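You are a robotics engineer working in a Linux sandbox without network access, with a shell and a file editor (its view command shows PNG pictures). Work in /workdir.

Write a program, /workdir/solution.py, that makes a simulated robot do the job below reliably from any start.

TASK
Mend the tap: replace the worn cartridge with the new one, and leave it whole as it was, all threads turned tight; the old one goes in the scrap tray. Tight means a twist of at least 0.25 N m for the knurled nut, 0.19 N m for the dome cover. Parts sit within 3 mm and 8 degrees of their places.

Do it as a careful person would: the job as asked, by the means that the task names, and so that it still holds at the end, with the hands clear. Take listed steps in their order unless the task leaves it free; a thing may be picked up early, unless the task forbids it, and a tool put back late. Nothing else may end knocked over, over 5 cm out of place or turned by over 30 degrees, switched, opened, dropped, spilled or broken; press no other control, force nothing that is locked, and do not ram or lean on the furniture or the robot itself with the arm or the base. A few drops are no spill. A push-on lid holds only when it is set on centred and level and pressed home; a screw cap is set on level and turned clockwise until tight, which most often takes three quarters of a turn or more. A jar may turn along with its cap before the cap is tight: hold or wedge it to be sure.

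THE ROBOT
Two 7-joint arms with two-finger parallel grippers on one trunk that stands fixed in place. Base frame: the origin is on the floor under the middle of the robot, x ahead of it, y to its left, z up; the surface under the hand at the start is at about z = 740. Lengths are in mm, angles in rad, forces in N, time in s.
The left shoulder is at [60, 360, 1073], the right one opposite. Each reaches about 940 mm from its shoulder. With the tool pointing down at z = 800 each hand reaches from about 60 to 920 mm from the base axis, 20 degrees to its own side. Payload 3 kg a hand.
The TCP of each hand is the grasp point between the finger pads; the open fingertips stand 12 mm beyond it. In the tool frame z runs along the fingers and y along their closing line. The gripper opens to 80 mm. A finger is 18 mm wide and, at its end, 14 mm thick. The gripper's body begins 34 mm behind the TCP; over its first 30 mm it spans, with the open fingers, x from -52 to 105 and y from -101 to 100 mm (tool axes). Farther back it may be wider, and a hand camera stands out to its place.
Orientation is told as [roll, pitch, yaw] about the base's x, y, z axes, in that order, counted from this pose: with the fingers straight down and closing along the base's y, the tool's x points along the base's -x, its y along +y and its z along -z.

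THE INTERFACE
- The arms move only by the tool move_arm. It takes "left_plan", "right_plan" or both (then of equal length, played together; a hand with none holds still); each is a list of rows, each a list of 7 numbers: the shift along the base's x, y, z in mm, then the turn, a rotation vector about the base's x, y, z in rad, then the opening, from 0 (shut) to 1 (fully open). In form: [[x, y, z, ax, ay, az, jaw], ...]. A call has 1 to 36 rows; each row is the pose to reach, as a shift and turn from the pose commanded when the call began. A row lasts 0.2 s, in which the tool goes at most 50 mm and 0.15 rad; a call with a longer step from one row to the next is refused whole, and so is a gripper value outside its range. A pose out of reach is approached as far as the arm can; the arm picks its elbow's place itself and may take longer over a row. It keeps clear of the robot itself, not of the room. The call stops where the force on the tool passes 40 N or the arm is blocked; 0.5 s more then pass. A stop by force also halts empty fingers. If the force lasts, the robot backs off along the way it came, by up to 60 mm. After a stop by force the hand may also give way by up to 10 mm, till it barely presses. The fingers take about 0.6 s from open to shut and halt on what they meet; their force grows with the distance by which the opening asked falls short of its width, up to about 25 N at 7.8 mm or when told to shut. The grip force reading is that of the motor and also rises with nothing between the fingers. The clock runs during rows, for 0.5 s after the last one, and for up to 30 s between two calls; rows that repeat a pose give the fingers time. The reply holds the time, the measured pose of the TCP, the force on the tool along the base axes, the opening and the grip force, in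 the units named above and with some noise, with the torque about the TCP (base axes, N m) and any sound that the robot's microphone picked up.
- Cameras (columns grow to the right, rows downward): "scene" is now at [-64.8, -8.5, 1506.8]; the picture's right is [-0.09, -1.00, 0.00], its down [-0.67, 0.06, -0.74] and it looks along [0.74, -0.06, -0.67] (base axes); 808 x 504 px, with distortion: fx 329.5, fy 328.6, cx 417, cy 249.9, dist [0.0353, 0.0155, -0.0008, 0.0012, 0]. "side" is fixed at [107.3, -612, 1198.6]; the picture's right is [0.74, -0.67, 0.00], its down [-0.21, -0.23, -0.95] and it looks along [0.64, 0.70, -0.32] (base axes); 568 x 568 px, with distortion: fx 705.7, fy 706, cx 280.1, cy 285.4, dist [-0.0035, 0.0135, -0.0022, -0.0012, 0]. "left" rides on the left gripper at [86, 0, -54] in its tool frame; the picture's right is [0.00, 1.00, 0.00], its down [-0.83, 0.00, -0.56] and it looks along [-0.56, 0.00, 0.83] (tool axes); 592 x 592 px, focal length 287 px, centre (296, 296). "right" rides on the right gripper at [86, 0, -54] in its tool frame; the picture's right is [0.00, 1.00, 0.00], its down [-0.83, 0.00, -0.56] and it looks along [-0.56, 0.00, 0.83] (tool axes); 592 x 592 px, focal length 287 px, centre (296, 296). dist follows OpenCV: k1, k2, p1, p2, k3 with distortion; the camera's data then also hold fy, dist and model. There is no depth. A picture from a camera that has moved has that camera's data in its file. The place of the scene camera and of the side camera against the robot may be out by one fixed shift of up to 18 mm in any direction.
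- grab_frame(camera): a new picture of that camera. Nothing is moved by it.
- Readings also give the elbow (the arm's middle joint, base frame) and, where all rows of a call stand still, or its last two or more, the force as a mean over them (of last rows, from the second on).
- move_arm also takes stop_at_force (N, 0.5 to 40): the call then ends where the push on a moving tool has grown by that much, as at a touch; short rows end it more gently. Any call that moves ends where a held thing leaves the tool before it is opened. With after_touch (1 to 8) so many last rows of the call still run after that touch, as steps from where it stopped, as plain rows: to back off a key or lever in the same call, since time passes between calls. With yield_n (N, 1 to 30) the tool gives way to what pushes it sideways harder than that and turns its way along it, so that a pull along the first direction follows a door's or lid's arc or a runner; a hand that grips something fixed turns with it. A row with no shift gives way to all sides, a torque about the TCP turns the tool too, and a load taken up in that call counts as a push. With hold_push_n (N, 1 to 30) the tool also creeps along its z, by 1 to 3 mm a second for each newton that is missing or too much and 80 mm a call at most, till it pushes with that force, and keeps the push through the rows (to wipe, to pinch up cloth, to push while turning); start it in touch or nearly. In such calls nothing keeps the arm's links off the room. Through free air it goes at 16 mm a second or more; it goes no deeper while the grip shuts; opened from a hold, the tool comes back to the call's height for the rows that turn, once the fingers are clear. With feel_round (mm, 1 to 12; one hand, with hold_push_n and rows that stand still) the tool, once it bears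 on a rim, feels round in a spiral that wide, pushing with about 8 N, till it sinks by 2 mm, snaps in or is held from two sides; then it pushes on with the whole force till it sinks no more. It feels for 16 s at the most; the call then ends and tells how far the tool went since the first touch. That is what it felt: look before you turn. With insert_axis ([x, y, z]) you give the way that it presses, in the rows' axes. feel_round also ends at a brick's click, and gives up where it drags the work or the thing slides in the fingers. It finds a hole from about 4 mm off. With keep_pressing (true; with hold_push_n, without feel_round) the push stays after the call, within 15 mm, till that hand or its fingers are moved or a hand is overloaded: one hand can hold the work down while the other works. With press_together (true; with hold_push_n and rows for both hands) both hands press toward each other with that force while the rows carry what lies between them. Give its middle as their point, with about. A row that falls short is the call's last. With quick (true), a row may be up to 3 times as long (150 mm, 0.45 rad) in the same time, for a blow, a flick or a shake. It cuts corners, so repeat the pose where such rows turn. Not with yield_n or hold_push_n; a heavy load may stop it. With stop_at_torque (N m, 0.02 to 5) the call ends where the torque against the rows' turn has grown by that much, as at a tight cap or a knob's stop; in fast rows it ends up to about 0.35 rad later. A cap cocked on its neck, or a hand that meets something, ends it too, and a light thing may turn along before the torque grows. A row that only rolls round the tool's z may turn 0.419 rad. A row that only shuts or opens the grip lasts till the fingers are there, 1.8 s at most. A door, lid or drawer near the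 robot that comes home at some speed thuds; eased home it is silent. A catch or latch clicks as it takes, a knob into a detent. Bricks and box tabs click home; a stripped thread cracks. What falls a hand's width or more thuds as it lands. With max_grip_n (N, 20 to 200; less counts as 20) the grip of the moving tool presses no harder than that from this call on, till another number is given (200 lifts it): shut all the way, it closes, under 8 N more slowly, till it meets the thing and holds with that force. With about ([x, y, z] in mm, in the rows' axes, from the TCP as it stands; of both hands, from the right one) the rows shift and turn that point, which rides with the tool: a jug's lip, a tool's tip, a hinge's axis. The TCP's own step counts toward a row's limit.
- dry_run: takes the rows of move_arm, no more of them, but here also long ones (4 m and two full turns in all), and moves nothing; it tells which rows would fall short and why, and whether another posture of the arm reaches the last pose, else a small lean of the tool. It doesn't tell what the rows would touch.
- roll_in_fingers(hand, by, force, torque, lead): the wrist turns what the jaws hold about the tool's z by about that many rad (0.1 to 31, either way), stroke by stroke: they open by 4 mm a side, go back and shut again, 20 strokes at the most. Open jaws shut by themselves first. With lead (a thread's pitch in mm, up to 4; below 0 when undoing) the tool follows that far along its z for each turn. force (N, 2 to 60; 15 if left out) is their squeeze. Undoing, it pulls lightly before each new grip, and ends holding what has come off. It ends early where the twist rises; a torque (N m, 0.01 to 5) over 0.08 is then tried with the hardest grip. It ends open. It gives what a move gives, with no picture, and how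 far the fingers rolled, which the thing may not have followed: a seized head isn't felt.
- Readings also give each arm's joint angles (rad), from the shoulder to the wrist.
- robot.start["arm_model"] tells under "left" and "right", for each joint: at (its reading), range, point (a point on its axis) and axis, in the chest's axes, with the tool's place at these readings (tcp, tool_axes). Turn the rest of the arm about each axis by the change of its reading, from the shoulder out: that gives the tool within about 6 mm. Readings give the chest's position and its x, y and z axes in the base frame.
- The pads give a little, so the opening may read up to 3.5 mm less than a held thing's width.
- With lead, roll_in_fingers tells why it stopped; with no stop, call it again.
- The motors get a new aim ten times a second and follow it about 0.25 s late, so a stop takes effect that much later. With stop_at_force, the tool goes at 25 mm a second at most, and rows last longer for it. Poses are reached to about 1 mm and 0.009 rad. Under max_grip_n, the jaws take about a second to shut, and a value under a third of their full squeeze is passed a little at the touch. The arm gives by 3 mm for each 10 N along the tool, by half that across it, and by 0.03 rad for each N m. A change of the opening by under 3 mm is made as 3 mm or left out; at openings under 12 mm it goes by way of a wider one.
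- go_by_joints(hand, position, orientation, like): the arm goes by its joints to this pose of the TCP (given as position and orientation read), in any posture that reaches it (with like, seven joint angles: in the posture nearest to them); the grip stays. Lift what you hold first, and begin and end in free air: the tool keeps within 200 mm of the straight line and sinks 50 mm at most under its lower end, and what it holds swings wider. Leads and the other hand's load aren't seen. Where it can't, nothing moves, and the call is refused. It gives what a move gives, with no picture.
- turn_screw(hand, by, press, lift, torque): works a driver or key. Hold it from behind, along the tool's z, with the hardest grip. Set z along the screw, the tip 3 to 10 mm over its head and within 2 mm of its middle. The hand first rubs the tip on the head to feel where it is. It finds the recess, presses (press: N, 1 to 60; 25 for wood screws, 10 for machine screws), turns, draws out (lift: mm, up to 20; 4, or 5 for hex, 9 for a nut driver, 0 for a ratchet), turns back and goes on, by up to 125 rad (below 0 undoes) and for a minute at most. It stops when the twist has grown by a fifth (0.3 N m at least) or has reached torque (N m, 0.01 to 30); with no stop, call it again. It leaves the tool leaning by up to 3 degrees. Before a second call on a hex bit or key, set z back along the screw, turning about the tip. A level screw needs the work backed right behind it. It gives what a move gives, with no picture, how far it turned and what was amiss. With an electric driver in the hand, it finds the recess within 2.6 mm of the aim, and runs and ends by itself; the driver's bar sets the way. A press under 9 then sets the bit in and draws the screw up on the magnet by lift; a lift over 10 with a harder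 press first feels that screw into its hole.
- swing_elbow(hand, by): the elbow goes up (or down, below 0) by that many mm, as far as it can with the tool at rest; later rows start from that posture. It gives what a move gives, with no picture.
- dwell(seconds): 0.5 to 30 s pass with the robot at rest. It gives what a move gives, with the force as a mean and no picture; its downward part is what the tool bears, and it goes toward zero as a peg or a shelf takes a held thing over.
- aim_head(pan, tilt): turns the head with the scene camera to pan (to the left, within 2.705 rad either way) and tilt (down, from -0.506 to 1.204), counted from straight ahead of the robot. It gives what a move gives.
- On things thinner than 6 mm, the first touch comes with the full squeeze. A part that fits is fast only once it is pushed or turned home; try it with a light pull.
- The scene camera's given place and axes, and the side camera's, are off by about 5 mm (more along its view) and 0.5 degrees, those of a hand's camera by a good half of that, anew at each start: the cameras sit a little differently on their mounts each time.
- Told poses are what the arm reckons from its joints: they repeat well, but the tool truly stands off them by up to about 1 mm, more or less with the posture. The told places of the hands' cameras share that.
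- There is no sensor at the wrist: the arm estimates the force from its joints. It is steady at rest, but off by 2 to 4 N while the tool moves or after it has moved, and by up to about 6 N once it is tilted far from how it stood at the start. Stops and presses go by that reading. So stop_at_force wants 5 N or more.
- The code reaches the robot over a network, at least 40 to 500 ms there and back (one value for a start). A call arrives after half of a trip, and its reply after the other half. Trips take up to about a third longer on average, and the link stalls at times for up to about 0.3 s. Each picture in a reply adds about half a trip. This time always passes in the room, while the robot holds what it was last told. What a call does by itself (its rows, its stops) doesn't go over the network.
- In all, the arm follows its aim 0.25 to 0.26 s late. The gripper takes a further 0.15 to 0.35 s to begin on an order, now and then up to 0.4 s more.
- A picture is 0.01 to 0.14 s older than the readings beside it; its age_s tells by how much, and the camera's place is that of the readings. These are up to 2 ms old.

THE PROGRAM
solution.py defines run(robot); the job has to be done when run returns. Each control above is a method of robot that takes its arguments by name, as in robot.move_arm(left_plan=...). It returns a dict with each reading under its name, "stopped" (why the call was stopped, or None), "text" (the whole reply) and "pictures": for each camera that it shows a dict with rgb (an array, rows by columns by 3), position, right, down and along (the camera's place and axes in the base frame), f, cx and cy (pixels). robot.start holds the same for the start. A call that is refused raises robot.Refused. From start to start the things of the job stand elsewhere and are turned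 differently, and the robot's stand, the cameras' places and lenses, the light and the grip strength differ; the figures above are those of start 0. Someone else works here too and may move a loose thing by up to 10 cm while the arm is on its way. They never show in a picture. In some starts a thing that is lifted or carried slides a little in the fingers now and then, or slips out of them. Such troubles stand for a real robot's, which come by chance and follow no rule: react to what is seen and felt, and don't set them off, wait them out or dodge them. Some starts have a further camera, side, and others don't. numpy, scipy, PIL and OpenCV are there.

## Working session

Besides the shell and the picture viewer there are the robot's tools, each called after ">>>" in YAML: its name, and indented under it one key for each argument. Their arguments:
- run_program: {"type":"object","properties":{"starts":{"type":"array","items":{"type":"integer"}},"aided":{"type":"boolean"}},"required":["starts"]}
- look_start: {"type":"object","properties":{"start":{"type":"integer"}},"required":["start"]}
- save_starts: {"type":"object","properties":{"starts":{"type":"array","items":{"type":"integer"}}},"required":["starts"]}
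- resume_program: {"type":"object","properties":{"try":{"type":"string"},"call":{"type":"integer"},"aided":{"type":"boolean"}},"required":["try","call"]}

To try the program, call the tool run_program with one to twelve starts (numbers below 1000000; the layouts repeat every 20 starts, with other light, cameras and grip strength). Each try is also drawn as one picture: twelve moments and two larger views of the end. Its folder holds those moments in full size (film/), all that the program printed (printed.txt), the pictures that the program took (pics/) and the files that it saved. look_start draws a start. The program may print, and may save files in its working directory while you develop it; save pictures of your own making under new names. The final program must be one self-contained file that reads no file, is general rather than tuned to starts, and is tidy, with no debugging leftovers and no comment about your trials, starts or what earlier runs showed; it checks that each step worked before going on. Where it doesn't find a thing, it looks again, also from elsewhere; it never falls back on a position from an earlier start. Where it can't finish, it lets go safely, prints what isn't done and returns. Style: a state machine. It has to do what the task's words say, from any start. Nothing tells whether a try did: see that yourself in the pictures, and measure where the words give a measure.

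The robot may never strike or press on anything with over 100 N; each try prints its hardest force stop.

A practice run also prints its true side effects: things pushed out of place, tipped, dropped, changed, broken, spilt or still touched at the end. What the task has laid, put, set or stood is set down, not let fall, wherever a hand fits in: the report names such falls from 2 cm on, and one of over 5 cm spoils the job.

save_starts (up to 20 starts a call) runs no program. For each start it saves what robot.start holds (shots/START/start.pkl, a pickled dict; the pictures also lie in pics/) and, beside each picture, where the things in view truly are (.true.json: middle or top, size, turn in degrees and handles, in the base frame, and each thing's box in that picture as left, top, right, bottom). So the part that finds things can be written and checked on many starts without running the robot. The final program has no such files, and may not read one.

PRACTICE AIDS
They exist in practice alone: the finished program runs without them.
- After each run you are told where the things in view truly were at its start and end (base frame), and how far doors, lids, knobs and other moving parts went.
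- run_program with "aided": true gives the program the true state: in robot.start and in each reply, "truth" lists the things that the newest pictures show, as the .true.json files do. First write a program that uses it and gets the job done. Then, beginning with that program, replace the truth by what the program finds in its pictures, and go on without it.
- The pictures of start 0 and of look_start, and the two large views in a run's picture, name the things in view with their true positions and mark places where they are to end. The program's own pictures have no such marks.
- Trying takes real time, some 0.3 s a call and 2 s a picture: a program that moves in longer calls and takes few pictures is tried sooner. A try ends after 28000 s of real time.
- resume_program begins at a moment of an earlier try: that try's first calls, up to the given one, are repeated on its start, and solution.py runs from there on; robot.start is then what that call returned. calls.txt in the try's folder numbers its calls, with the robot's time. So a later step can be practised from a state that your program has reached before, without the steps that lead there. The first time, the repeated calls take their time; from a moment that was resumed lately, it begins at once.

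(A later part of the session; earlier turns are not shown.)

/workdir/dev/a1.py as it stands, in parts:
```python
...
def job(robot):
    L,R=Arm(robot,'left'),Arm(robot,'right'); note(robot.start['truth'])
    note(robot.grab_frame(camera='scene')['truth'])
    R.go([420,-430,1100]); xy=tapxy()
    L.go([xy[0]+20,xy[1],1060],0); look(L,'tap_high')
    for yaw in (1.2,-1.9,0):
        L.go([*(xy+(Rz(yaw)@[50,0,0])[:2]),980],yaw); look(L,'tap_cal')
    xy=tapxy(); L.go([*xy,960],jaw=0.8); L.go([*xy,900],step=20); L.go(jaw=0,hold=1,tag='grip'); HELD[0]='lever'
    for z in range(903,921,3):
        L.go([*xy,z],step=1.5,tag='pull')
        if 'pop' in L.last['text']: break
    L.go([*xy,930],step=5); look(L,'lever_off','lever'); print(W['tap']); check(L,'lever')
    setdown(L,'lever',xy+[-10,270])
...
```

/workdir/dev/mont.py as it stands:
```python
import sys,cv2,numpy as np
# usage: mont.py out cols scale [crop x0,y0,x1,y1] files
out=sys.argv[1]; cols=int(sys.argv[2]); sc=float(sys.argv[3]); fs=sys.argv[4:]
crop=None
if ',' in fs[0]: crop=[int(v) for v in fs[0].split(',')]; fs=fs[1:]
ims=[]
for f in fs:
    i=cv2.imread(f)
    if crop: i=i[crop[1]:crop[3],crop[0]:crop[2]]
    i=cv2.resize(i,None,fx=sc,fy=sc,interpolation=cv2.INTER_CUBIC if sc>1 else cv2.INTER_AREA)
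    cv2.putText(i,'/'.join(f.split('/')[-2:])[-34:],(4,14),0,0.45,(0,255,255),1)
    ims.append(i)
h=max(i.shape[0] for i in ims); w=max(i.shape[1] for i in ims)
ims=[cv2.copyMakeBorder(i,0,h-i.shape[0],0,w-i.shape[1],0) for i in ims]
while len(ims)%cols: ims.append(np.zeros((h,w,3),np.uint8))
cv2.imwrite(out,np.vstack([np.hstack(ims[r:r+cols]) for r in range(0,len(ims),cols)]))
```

View /workdir/v/m1.png

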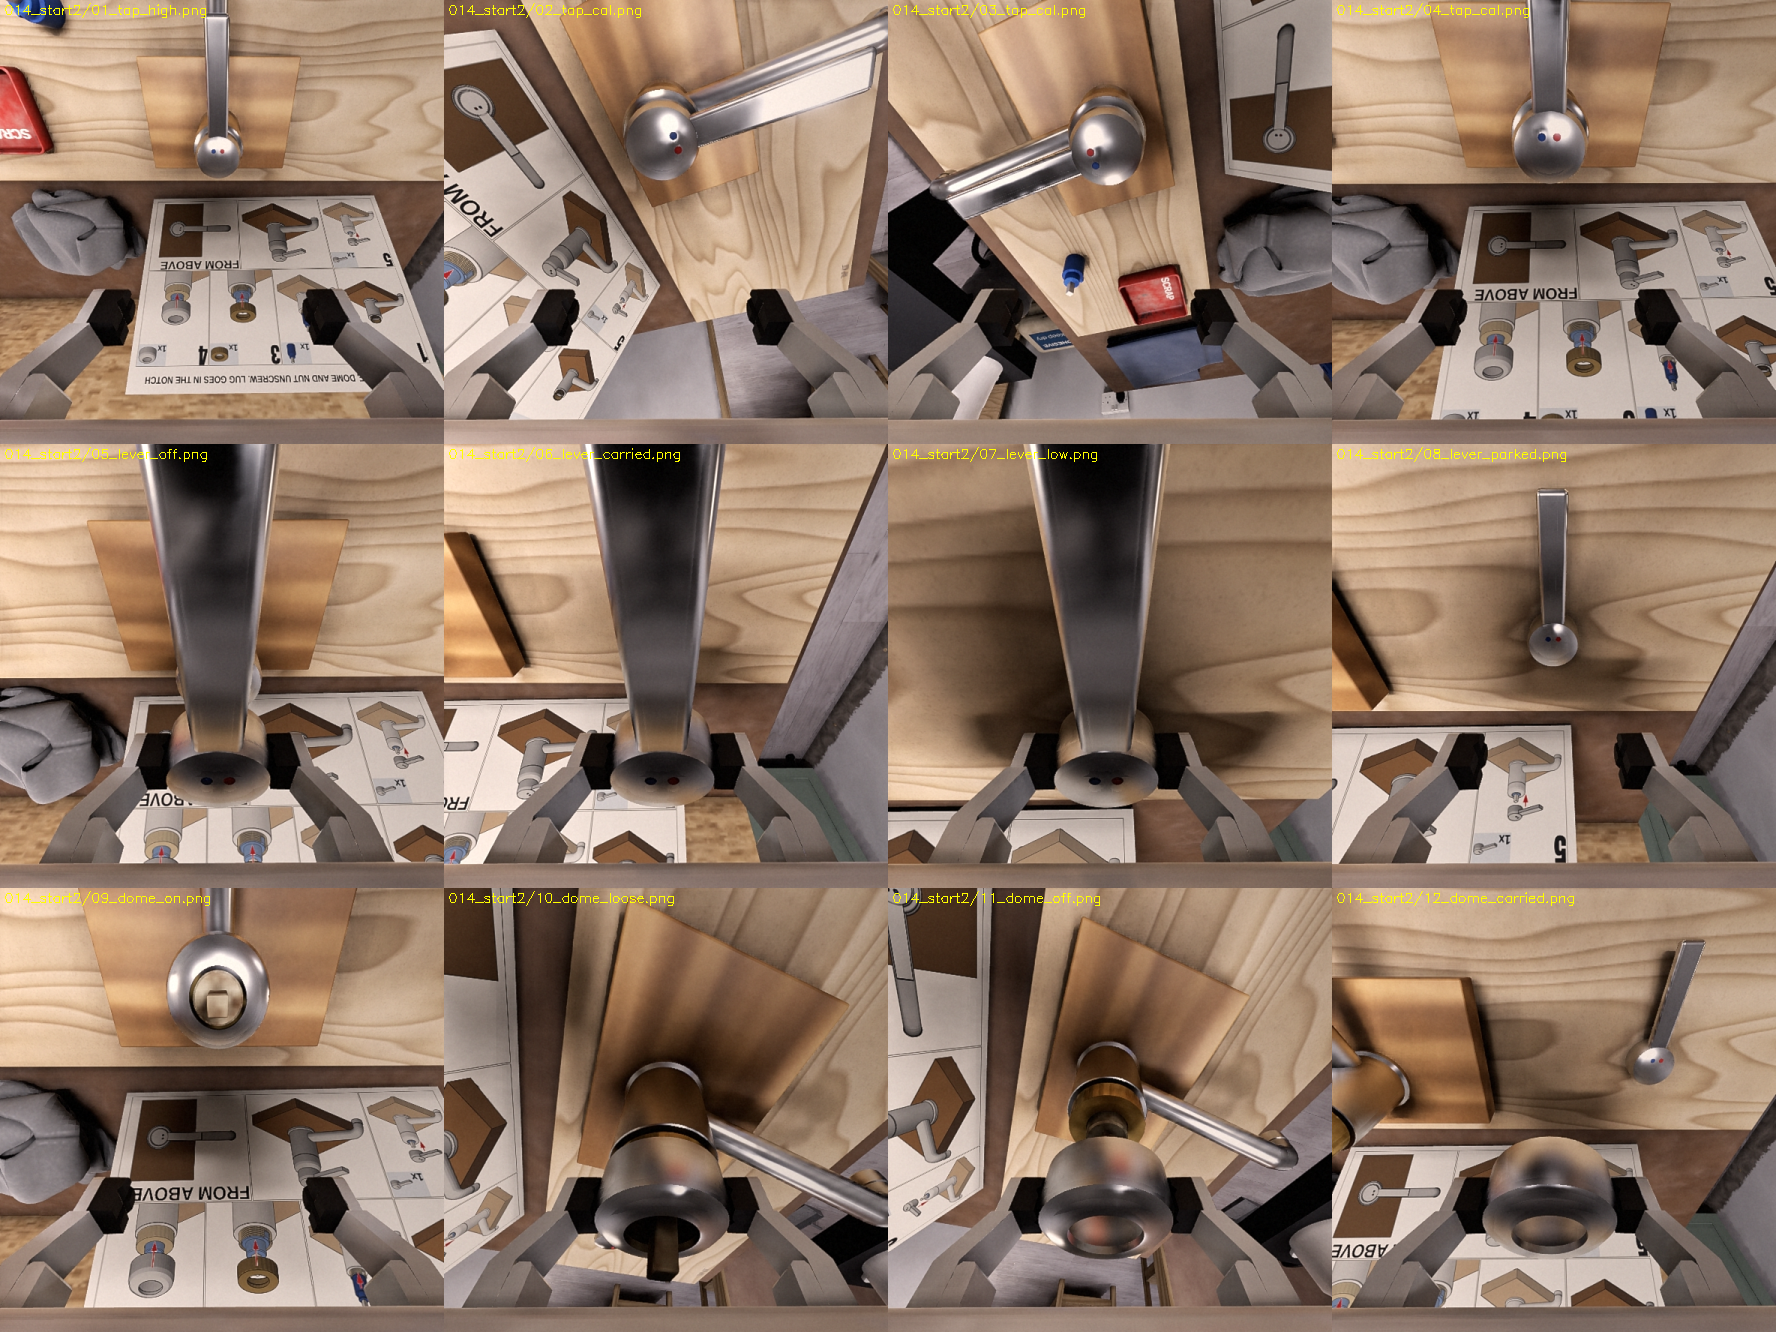

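View /workdir/start0/pics/000_scene.png

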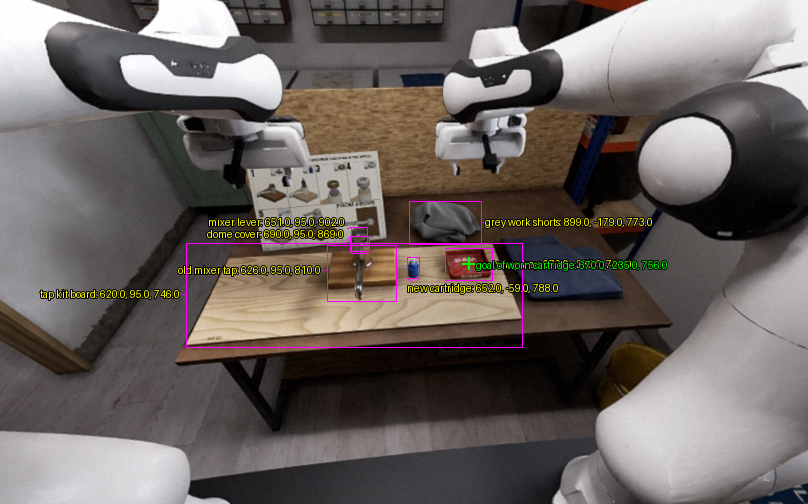

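```bash
cd /workdir && python dev/mont.py v/m1.png 4 0.75 runs/014_start2/1[3-9]*.png runs/014_start2/2[0-4]*.png;  python dev/mont.py v/m2.png 4 0.75 runs/014_start2/2[5-9]*.png runs/014_start2/3[0-6]*.png
```

```text
(no output)
```

View /workdir/v/m1.png

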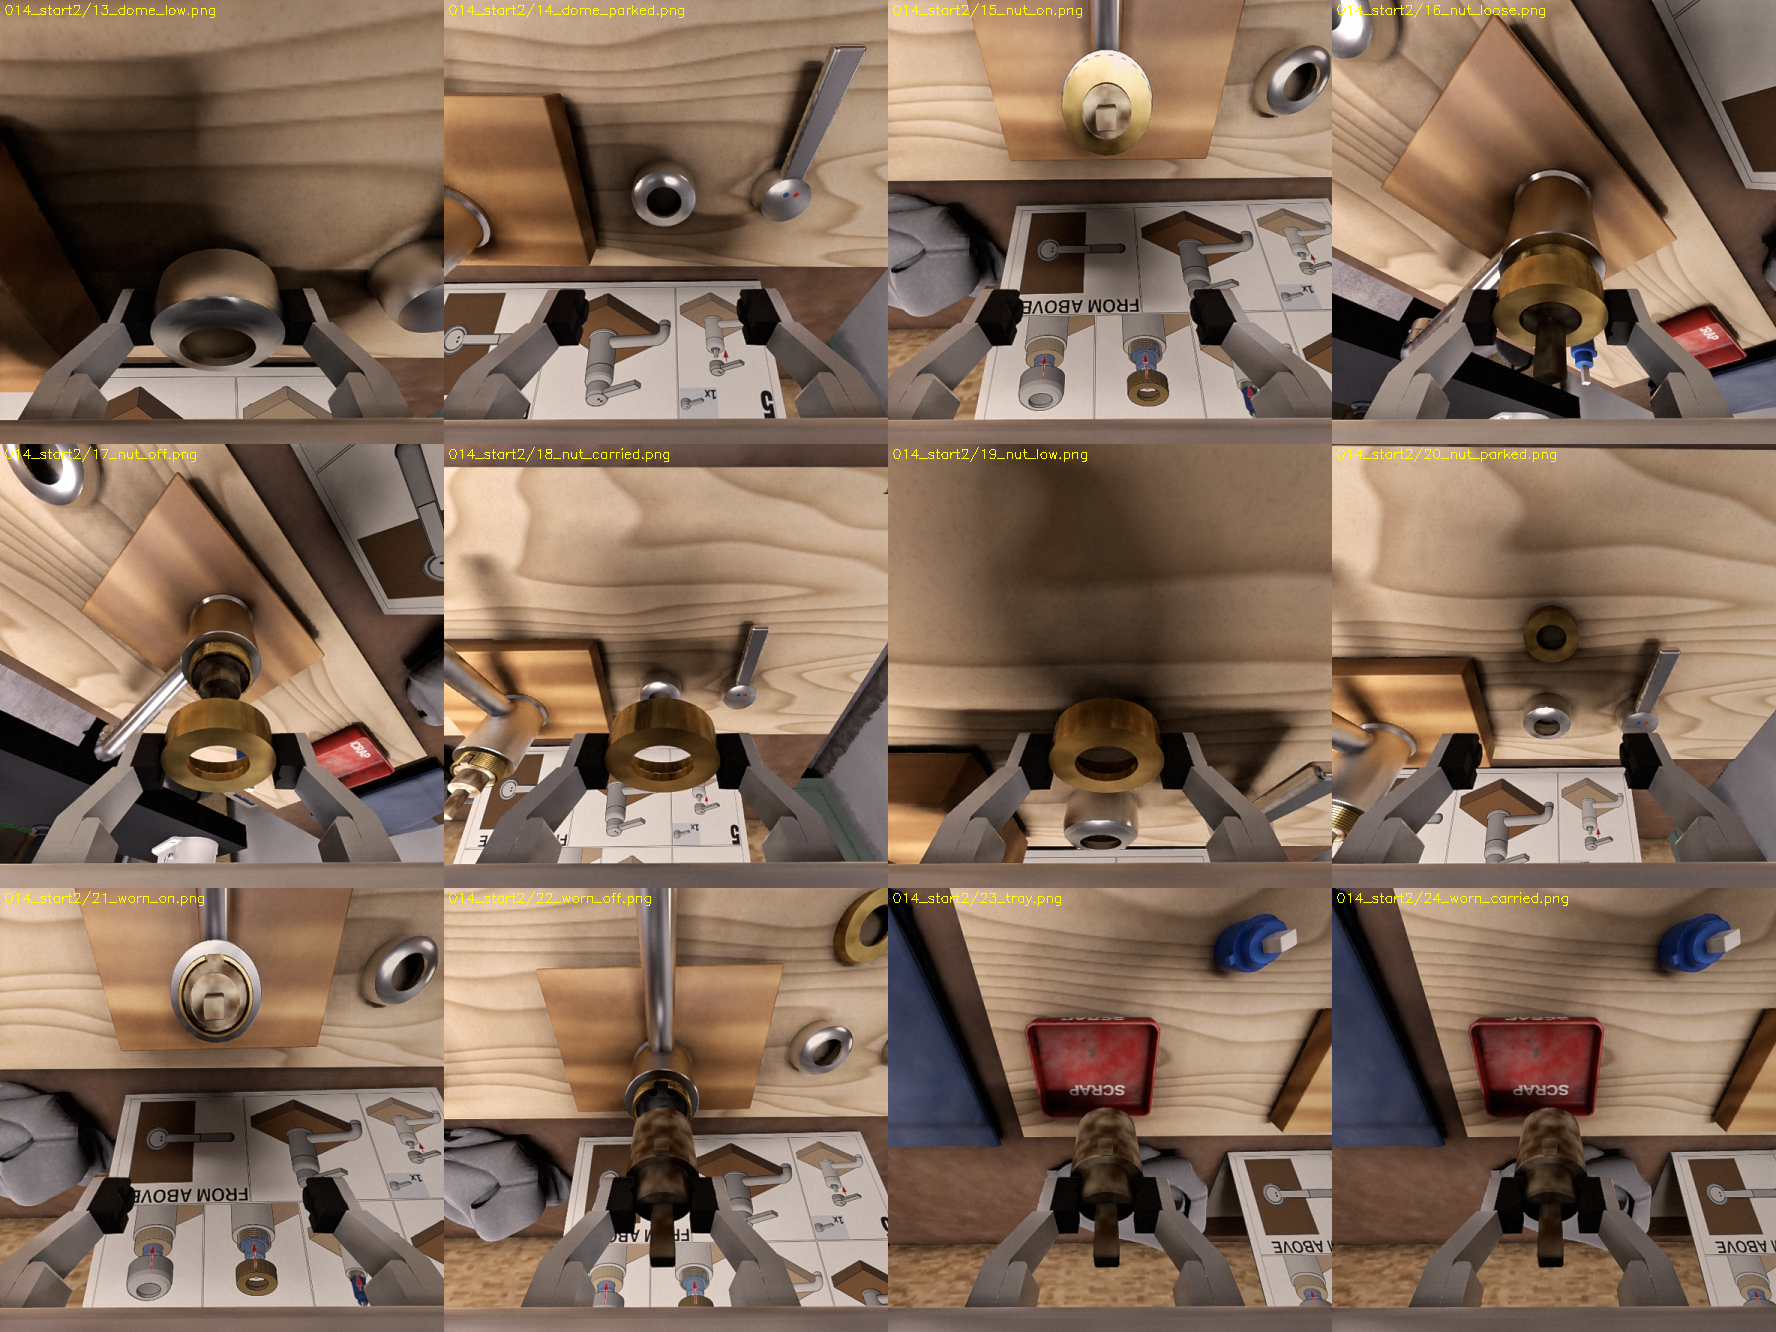

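View /workdir/v/m2.png

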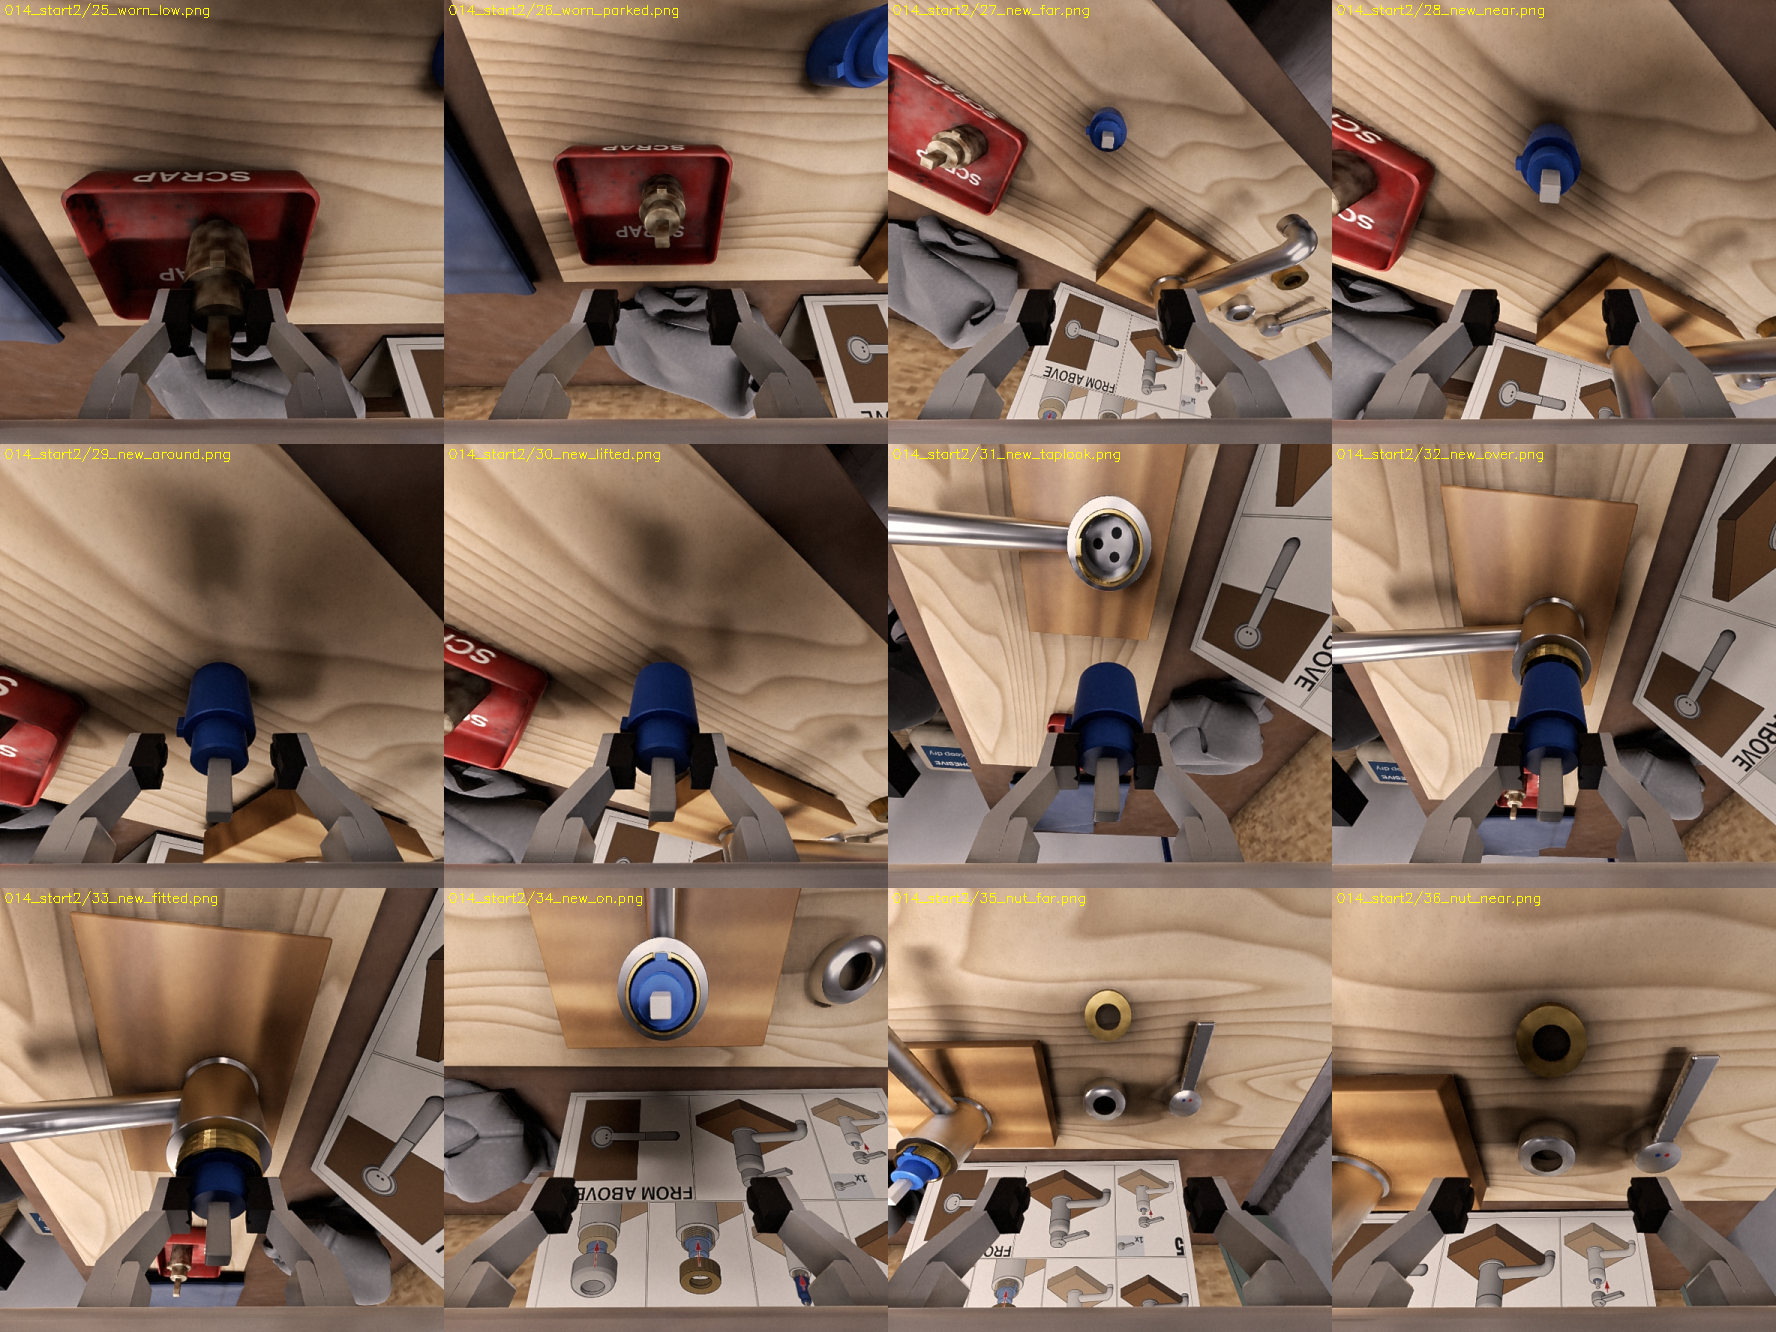

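```bash
cd /workdir && sed -n '/worn_on/,$p' runs/014_start1/printed.txt | cut -c1-220 | head -40; grep -n "look worn_off" -A22 runs/014_start1/printed.txt | cut -c1-220; python dev/mont.py v/m1.png 4 0.6 runs/014_start1/2[3-9]*.png runs/014_start1/3[0-7]*.png
```

```text
30:   look worn_off worn seen [689.0, 45.0, 925.0] -90.0 0 rel [  0.7   0.3 -15.5] op 24.0 t 260.4
31-relay
32-   look worn_carried worn seen [504.0, -25.0, 925.0] -90.0 0 rel [  0.2  -0.4 -15.1] op 24.0 t 262.8
33-   look worn_low worn seen [504.0, -25.0, 802.0] -90.0 0 rel [  0.3   1.1 -16.4] op 24.0 t 264.6
34-down t 266.9 [505.4, -25.4, 816.5] e [ 0.4 -0.4 16.5] [0.005, -0.007, 0.007] F [-1.0, -2.2, -1.9] Mz -0.05 op 24.0 36.3 ['stopped in row 6 (left hand): the force on the tool changed by as much']
35-   look worn_parked worn seen [504.0, -28.0, 788.0] -89.0 0 rel [  1.5  -3.3 -91.3] op 40.8 t 269.6
36-   look worn_far worn seen [504.0, -28.0, 788.0] -89.0 0 rel [ -39.5   -0.9 -161.1] op 48.0 t 278.8
37-   look worn_near worn seen [504.0, -28.0, 788.0] -89.0 0 rel [-40.4  -1.2 -71.8] op 48.0 t 280.5
38-go t 283.3 [505.6, -27.5, 817.2] e [0.1 0.5 3.2] [0.003, 0.0, 0.002] F [0.0, -0.9, -0.8] Mz 0.09 op 48.0 0.0 ['stopped in row 2 (right hand): the force on the tool passed its limit ']
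39-   look worn_around worn seen [504.0, -28.0, 788.0] -89.0 0 rel [ -1.3  -3.  -25.1] op 48.0 t 284.6
40-grip t 286.9 [506.2, -25.9, 813.2] e [0.7 2.1 8.9] [0.044, -0.017, 0.012] F [-6.0, -4.7, 17.9] Mz 0.31 op 23.5 37.8 
41-   look worn_lifted worn seen [501.0, -29.0, 810.0] -90.0 5 rel [ -2.   -1.  -23.6] op 23.5 t 288.0
42-   look tray tray seen [670.0, -285.0, 766.0] -90.0 0 rel [   0.8    0.6 -174.6] op 23.5 t 292.5
43-   look worn_carried worn seen [665.0, -287.0, 916.0] -90.0 5 rel [ -2.7  -1.8 -24.2] op 23.5 t 293.7
44-   look worn_low worn seen [666.0, -286.0, 797.0] -90.0 5 rel [ -2.1  -1.6 -25.1] op 23.5 t 295.6
45-down t 298.2 [670.4, -285.0, 818.1] e [ 0.4  0.  14.1] [-0.002, 0.003, 0.0] F [-0.3, -1.4, -0.5] Mz -0.05 op 23.5 36.7 ['stopped in row 8 (right hand): the force on the tool changed by as muc']
46-   look worn_parked worn seen [664.0, -289.0, 792.0] -89.0 0 rel [ -3.2  -4.3 -87.3] op 40.3 t 300.8
47-   look new_far new seen [721.0, -97.0, 788.0] -50.0 0 rel [ -32.6  -33.  -166.4] op 49.0 t 311.0
48-   look new_near new seen [721.0, -97.0, 788.0] -50.0 0 rel [-32.3 -33.4 -76.5] op 49.0 t 312.8
49-go t 316.8 [713.7, -69.6, 835.6] e [-8.4 26.4 31.3] [-0.038, -0.019, 0.253] F [-4.5, 1.6, 4.4] Mz -0.03 op 48.7 0.1 ['stopped in row 2 (left hand): the force on the tool passed its limit a']
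50-   look new_around new seen [719.0, -97.0, 788.0] -50.0 0 rel [ -1.3 -25.4 -48.6] op 48.7 t 316.8
51-grip t 319.1 [713.6, -69.6, 835.4] e [-0.1  0.  -0.2] [-0.037, -0.017, 0.253] F [-2.9, 1.2, -0.4] Mz -0.03 op 0.0 25.9 
52-LOST new 319.1
```

View /workdir/v/m1.png

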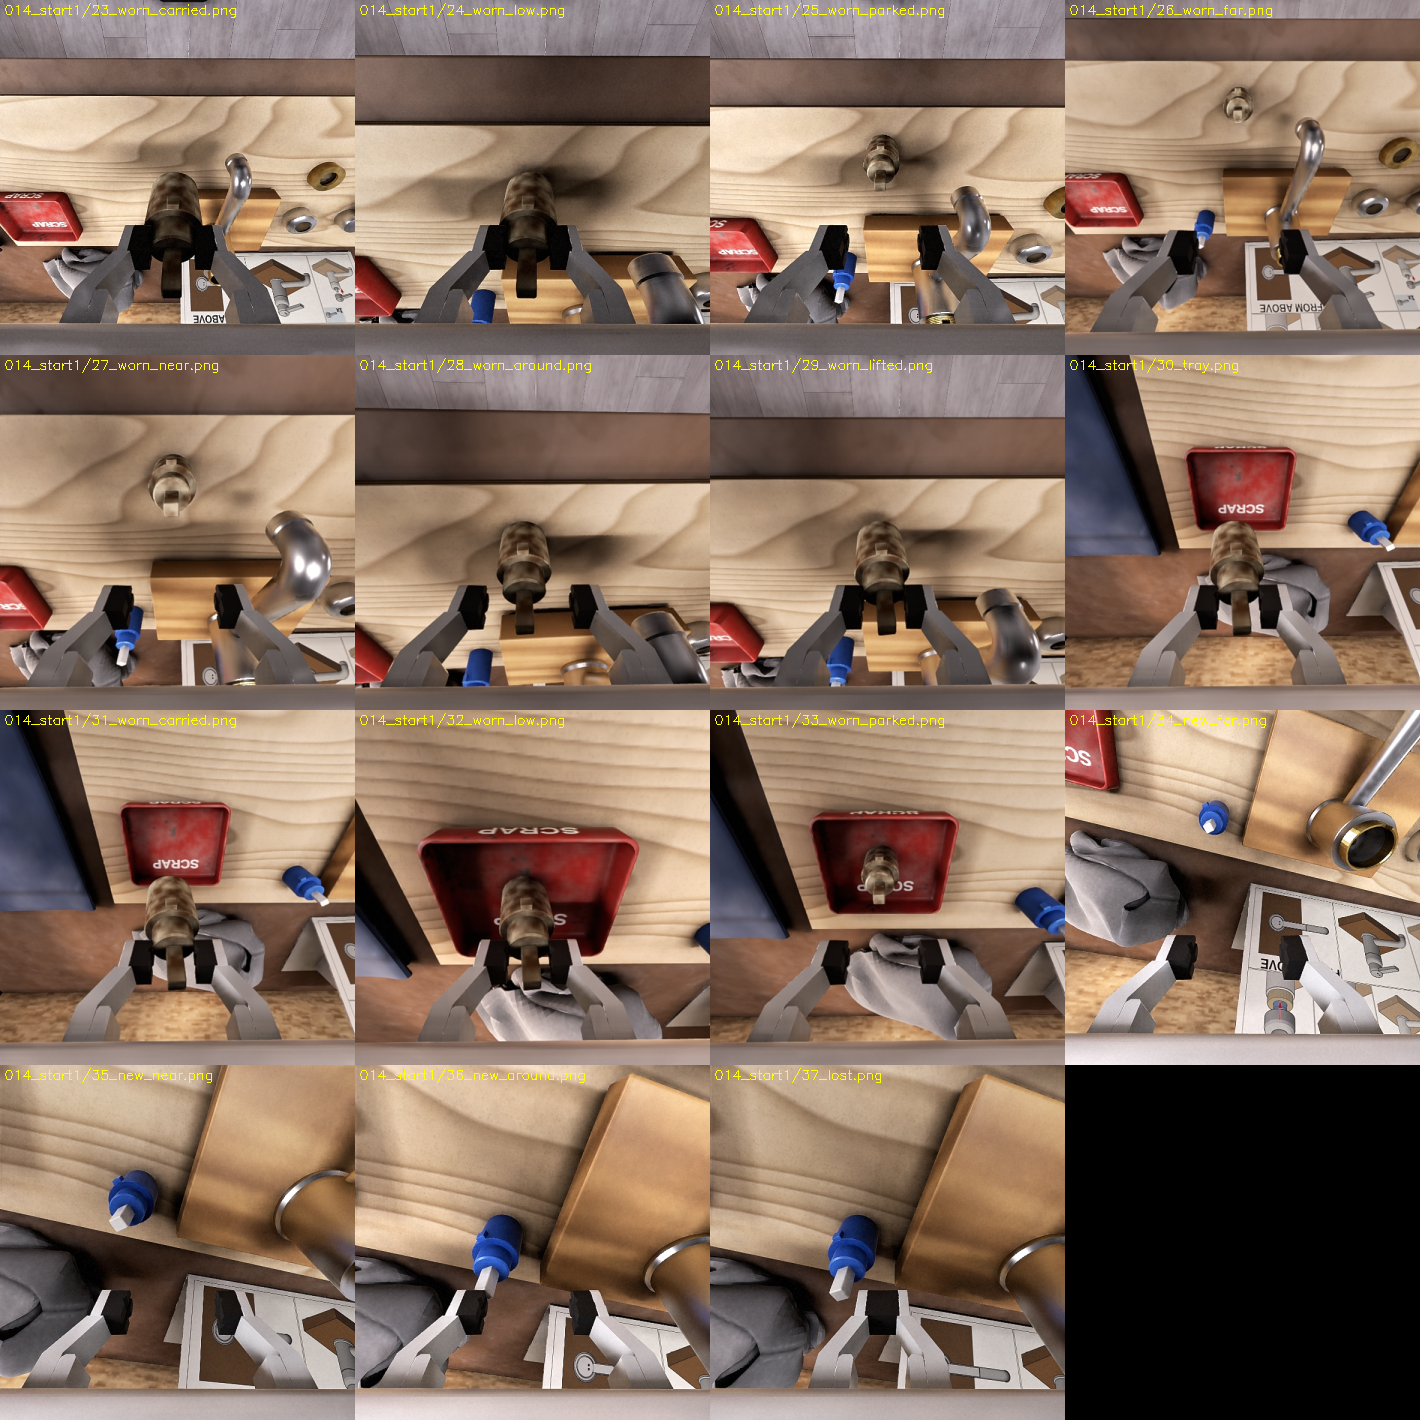

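```bash
cd /workdir
python dev/mont.py v/m1.png 4 2.2 196,40,396,240 runs/014_start4/04*.png runs/014_start4/*dome_on.png runs/014_start4/*nut_on.png runs/014_start4/*worn_on.png runs/014_start4/*new_taplook.png runs/014_start4/*new_on.png runs/014_start4/*nut_done.png runs/014_start4/*dome_done.png; python dev/mont.py v/m2.png 4 2.2 196,100,396,300 runs/014_start4/*new_near.png runs/014_start4/*nut_near.png runs/014_start4/*dome_near.png runs/014_start4/*lever_near.png;  python dev/mont.py v/m3.png 4 1.7 166,270,426,530 runs/014_start4/*new_lifted.png runs/014_start4/*nut_lifted.png runs/014_start4/*dome_lifted.png runs/014_start4/*lever_lifted.png; python -c "
import cv2,numpy as np
a=[cv2.imread('v/m%d.png'%i) for i in (1,2,3)]
w=min(i.shape[1] for i in a); cv2.imwrite('v/m1.png',np.vstack([i[:,:w] for i in a]))"
```

```text
(no output)
```

View /workdir/v/m1.png

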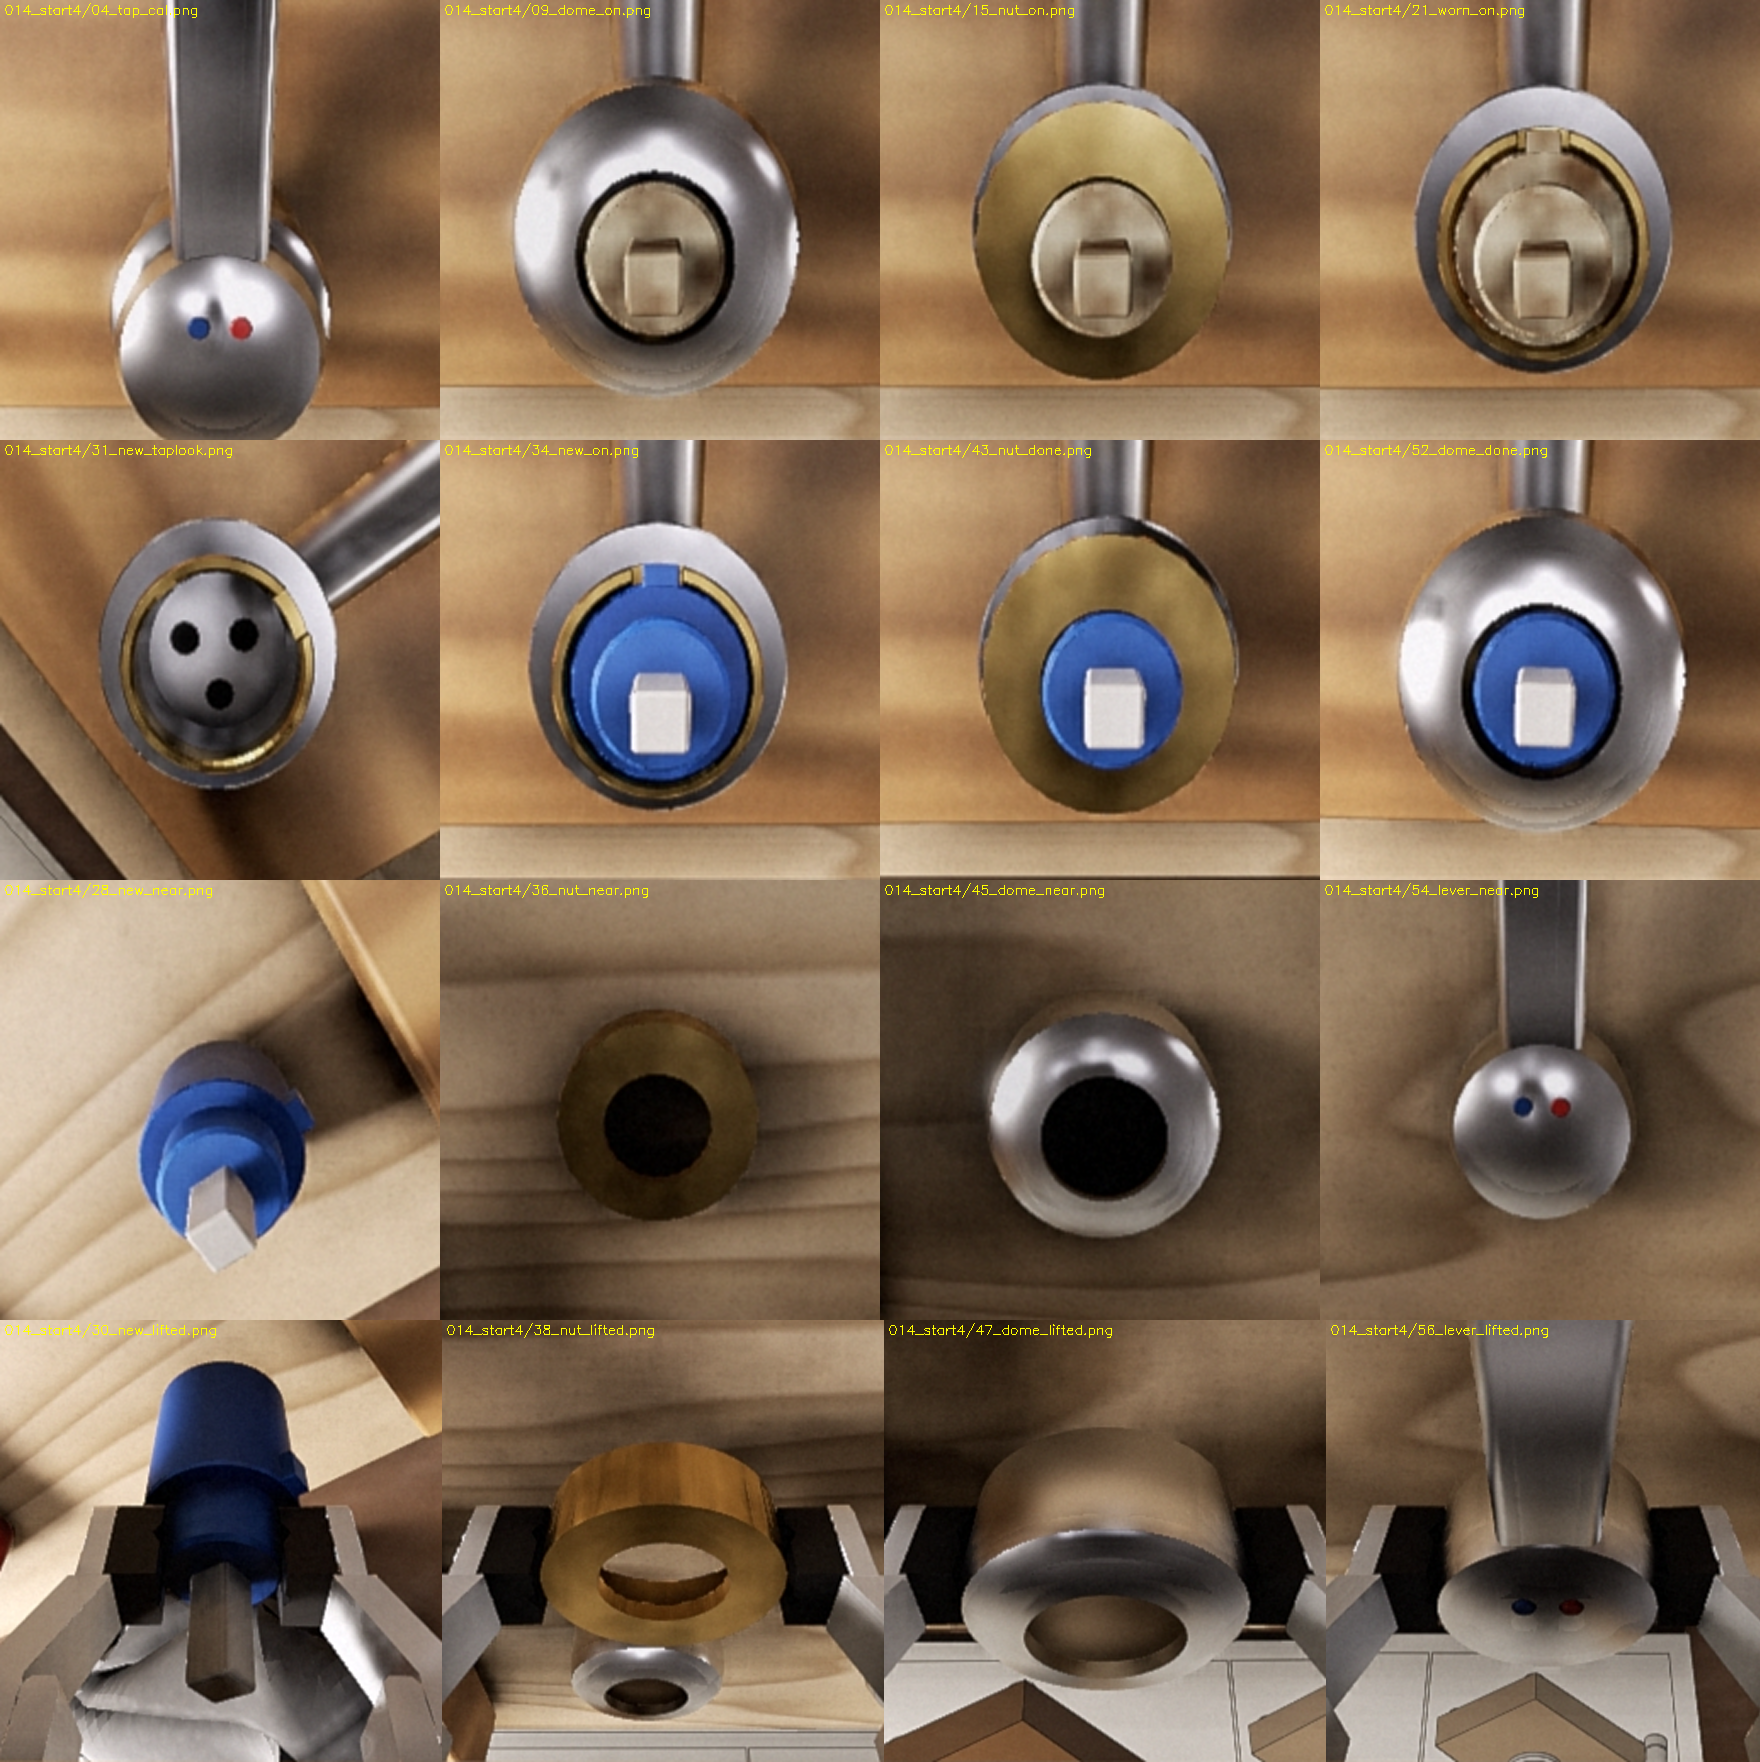

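```bash
mkdir -p /workdir/src && cd /workdir && cat > dev/geo.py <<'E'
import numpy as np, cv2, pickle, glob
from scipy.spatial.transform import Rotation as Rot
class View:
    def __init__(s, pic, rgb):
        s.rgb=rgb; s.o0=np.array(pic['position'],float); s.A0=np.array([pic['right'],pic['down'],pic['along']],float)
        u,_,vt=np.linalg.svd(s.A0); s.A0=u@vt
        s.f=pic['f']; s.c=np.array([pic['cx'],pic['cy']],float); s.set(np.zeros(6))
        s.lab=cv2.cvtColor(cv2.GaussianBlur(rgb,(0,0),0.7).astype(np.float32)/255,cv2.COLOR_RGB2Lab)
    def set(s,m):
        s.o=s.o0+m[:3]@s.A0; s.A=Rot.from_rotvec(m[3:]).as_matrix().T@s.A0
    def proj(s,P):
        q=(P-s.o)@s.A.T; return q[...,:2]/q[...,2:]*s.f+s.c
    def plan(s,c,z,half,res):
        g=np.arange(-half,half+res/2,res); X,Y=np.meshgrid(c[0]+g,c[1]+g)
        uv=s.proj(np.stack([X,Y,np.full_like(X,z)],-1)).astype(np.float32)
        return cv2.remap(s.rgb,uv[...,0],uv[...,1],cv2.INTER_CUBIC)
def load(f):
    d=pickle.load(open(f[:-4]+'.pkl','rb')); v=View(d['pic'],cv2.imread(f[:-4]+'.png')[:,:,::-1].copy()); v.d=d; v.name=f
    v.truth={t['name']:t for t in d['truth']}; return v
def one(s,name,run='014'): return load(sorted(glob.glob(f'runs/{run}_start{s}/*_{name}.png'))[0])
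E
cat > /tmp/a.py <<'E'
import sys; sys.path.insert(0,'dev')
from geo import *
v=one(4,'tap_high'); print(v.d['pic'], v.d['pos'])
ims=[]
for n,z in (('tap_high',782),('dome_carried',782),('nut_far',782),('worn_off',782),('new_taplook',840),('dome_loose',840)):
    v=one(4,n); im=v.plan([540,95],z,150,0.5).copy()
    for k in range(-150,151,50):
        cv2.line(im,(300+2*k,0),(300+2*k,600),(0,255,0),1); cv2.line(im,(0,300+2*k),(600,300+2*k),(0,255,0),1)
    cv2.putText(im,n+' z%d'%z,(5,15),0,0.5,(255,255,0),1); ims.append(im)
cv2.imwrite('v/m1.png',np.vstack([np.hstack(ims[:3]),np.hstack(ims[3:])])[:,:,::-1])
E
python /tmp/a.py
```

```text
{'position': array([ 523. ,   96.1, 1115.3]), 'right': array([ 1.e-04,  1.e+00, -4.e-04]), 'down': array([8.267e-01, 1.000e-04, 5.625e-01]), 'along': array([ 5.625e-01, -4.000e-04, -8.267e-01]), 'f': 287.1, 'cx': 296.0, 'cy': 296.0, 'age_s': 0.076} [ 609.8   95.7 1060.8]
```

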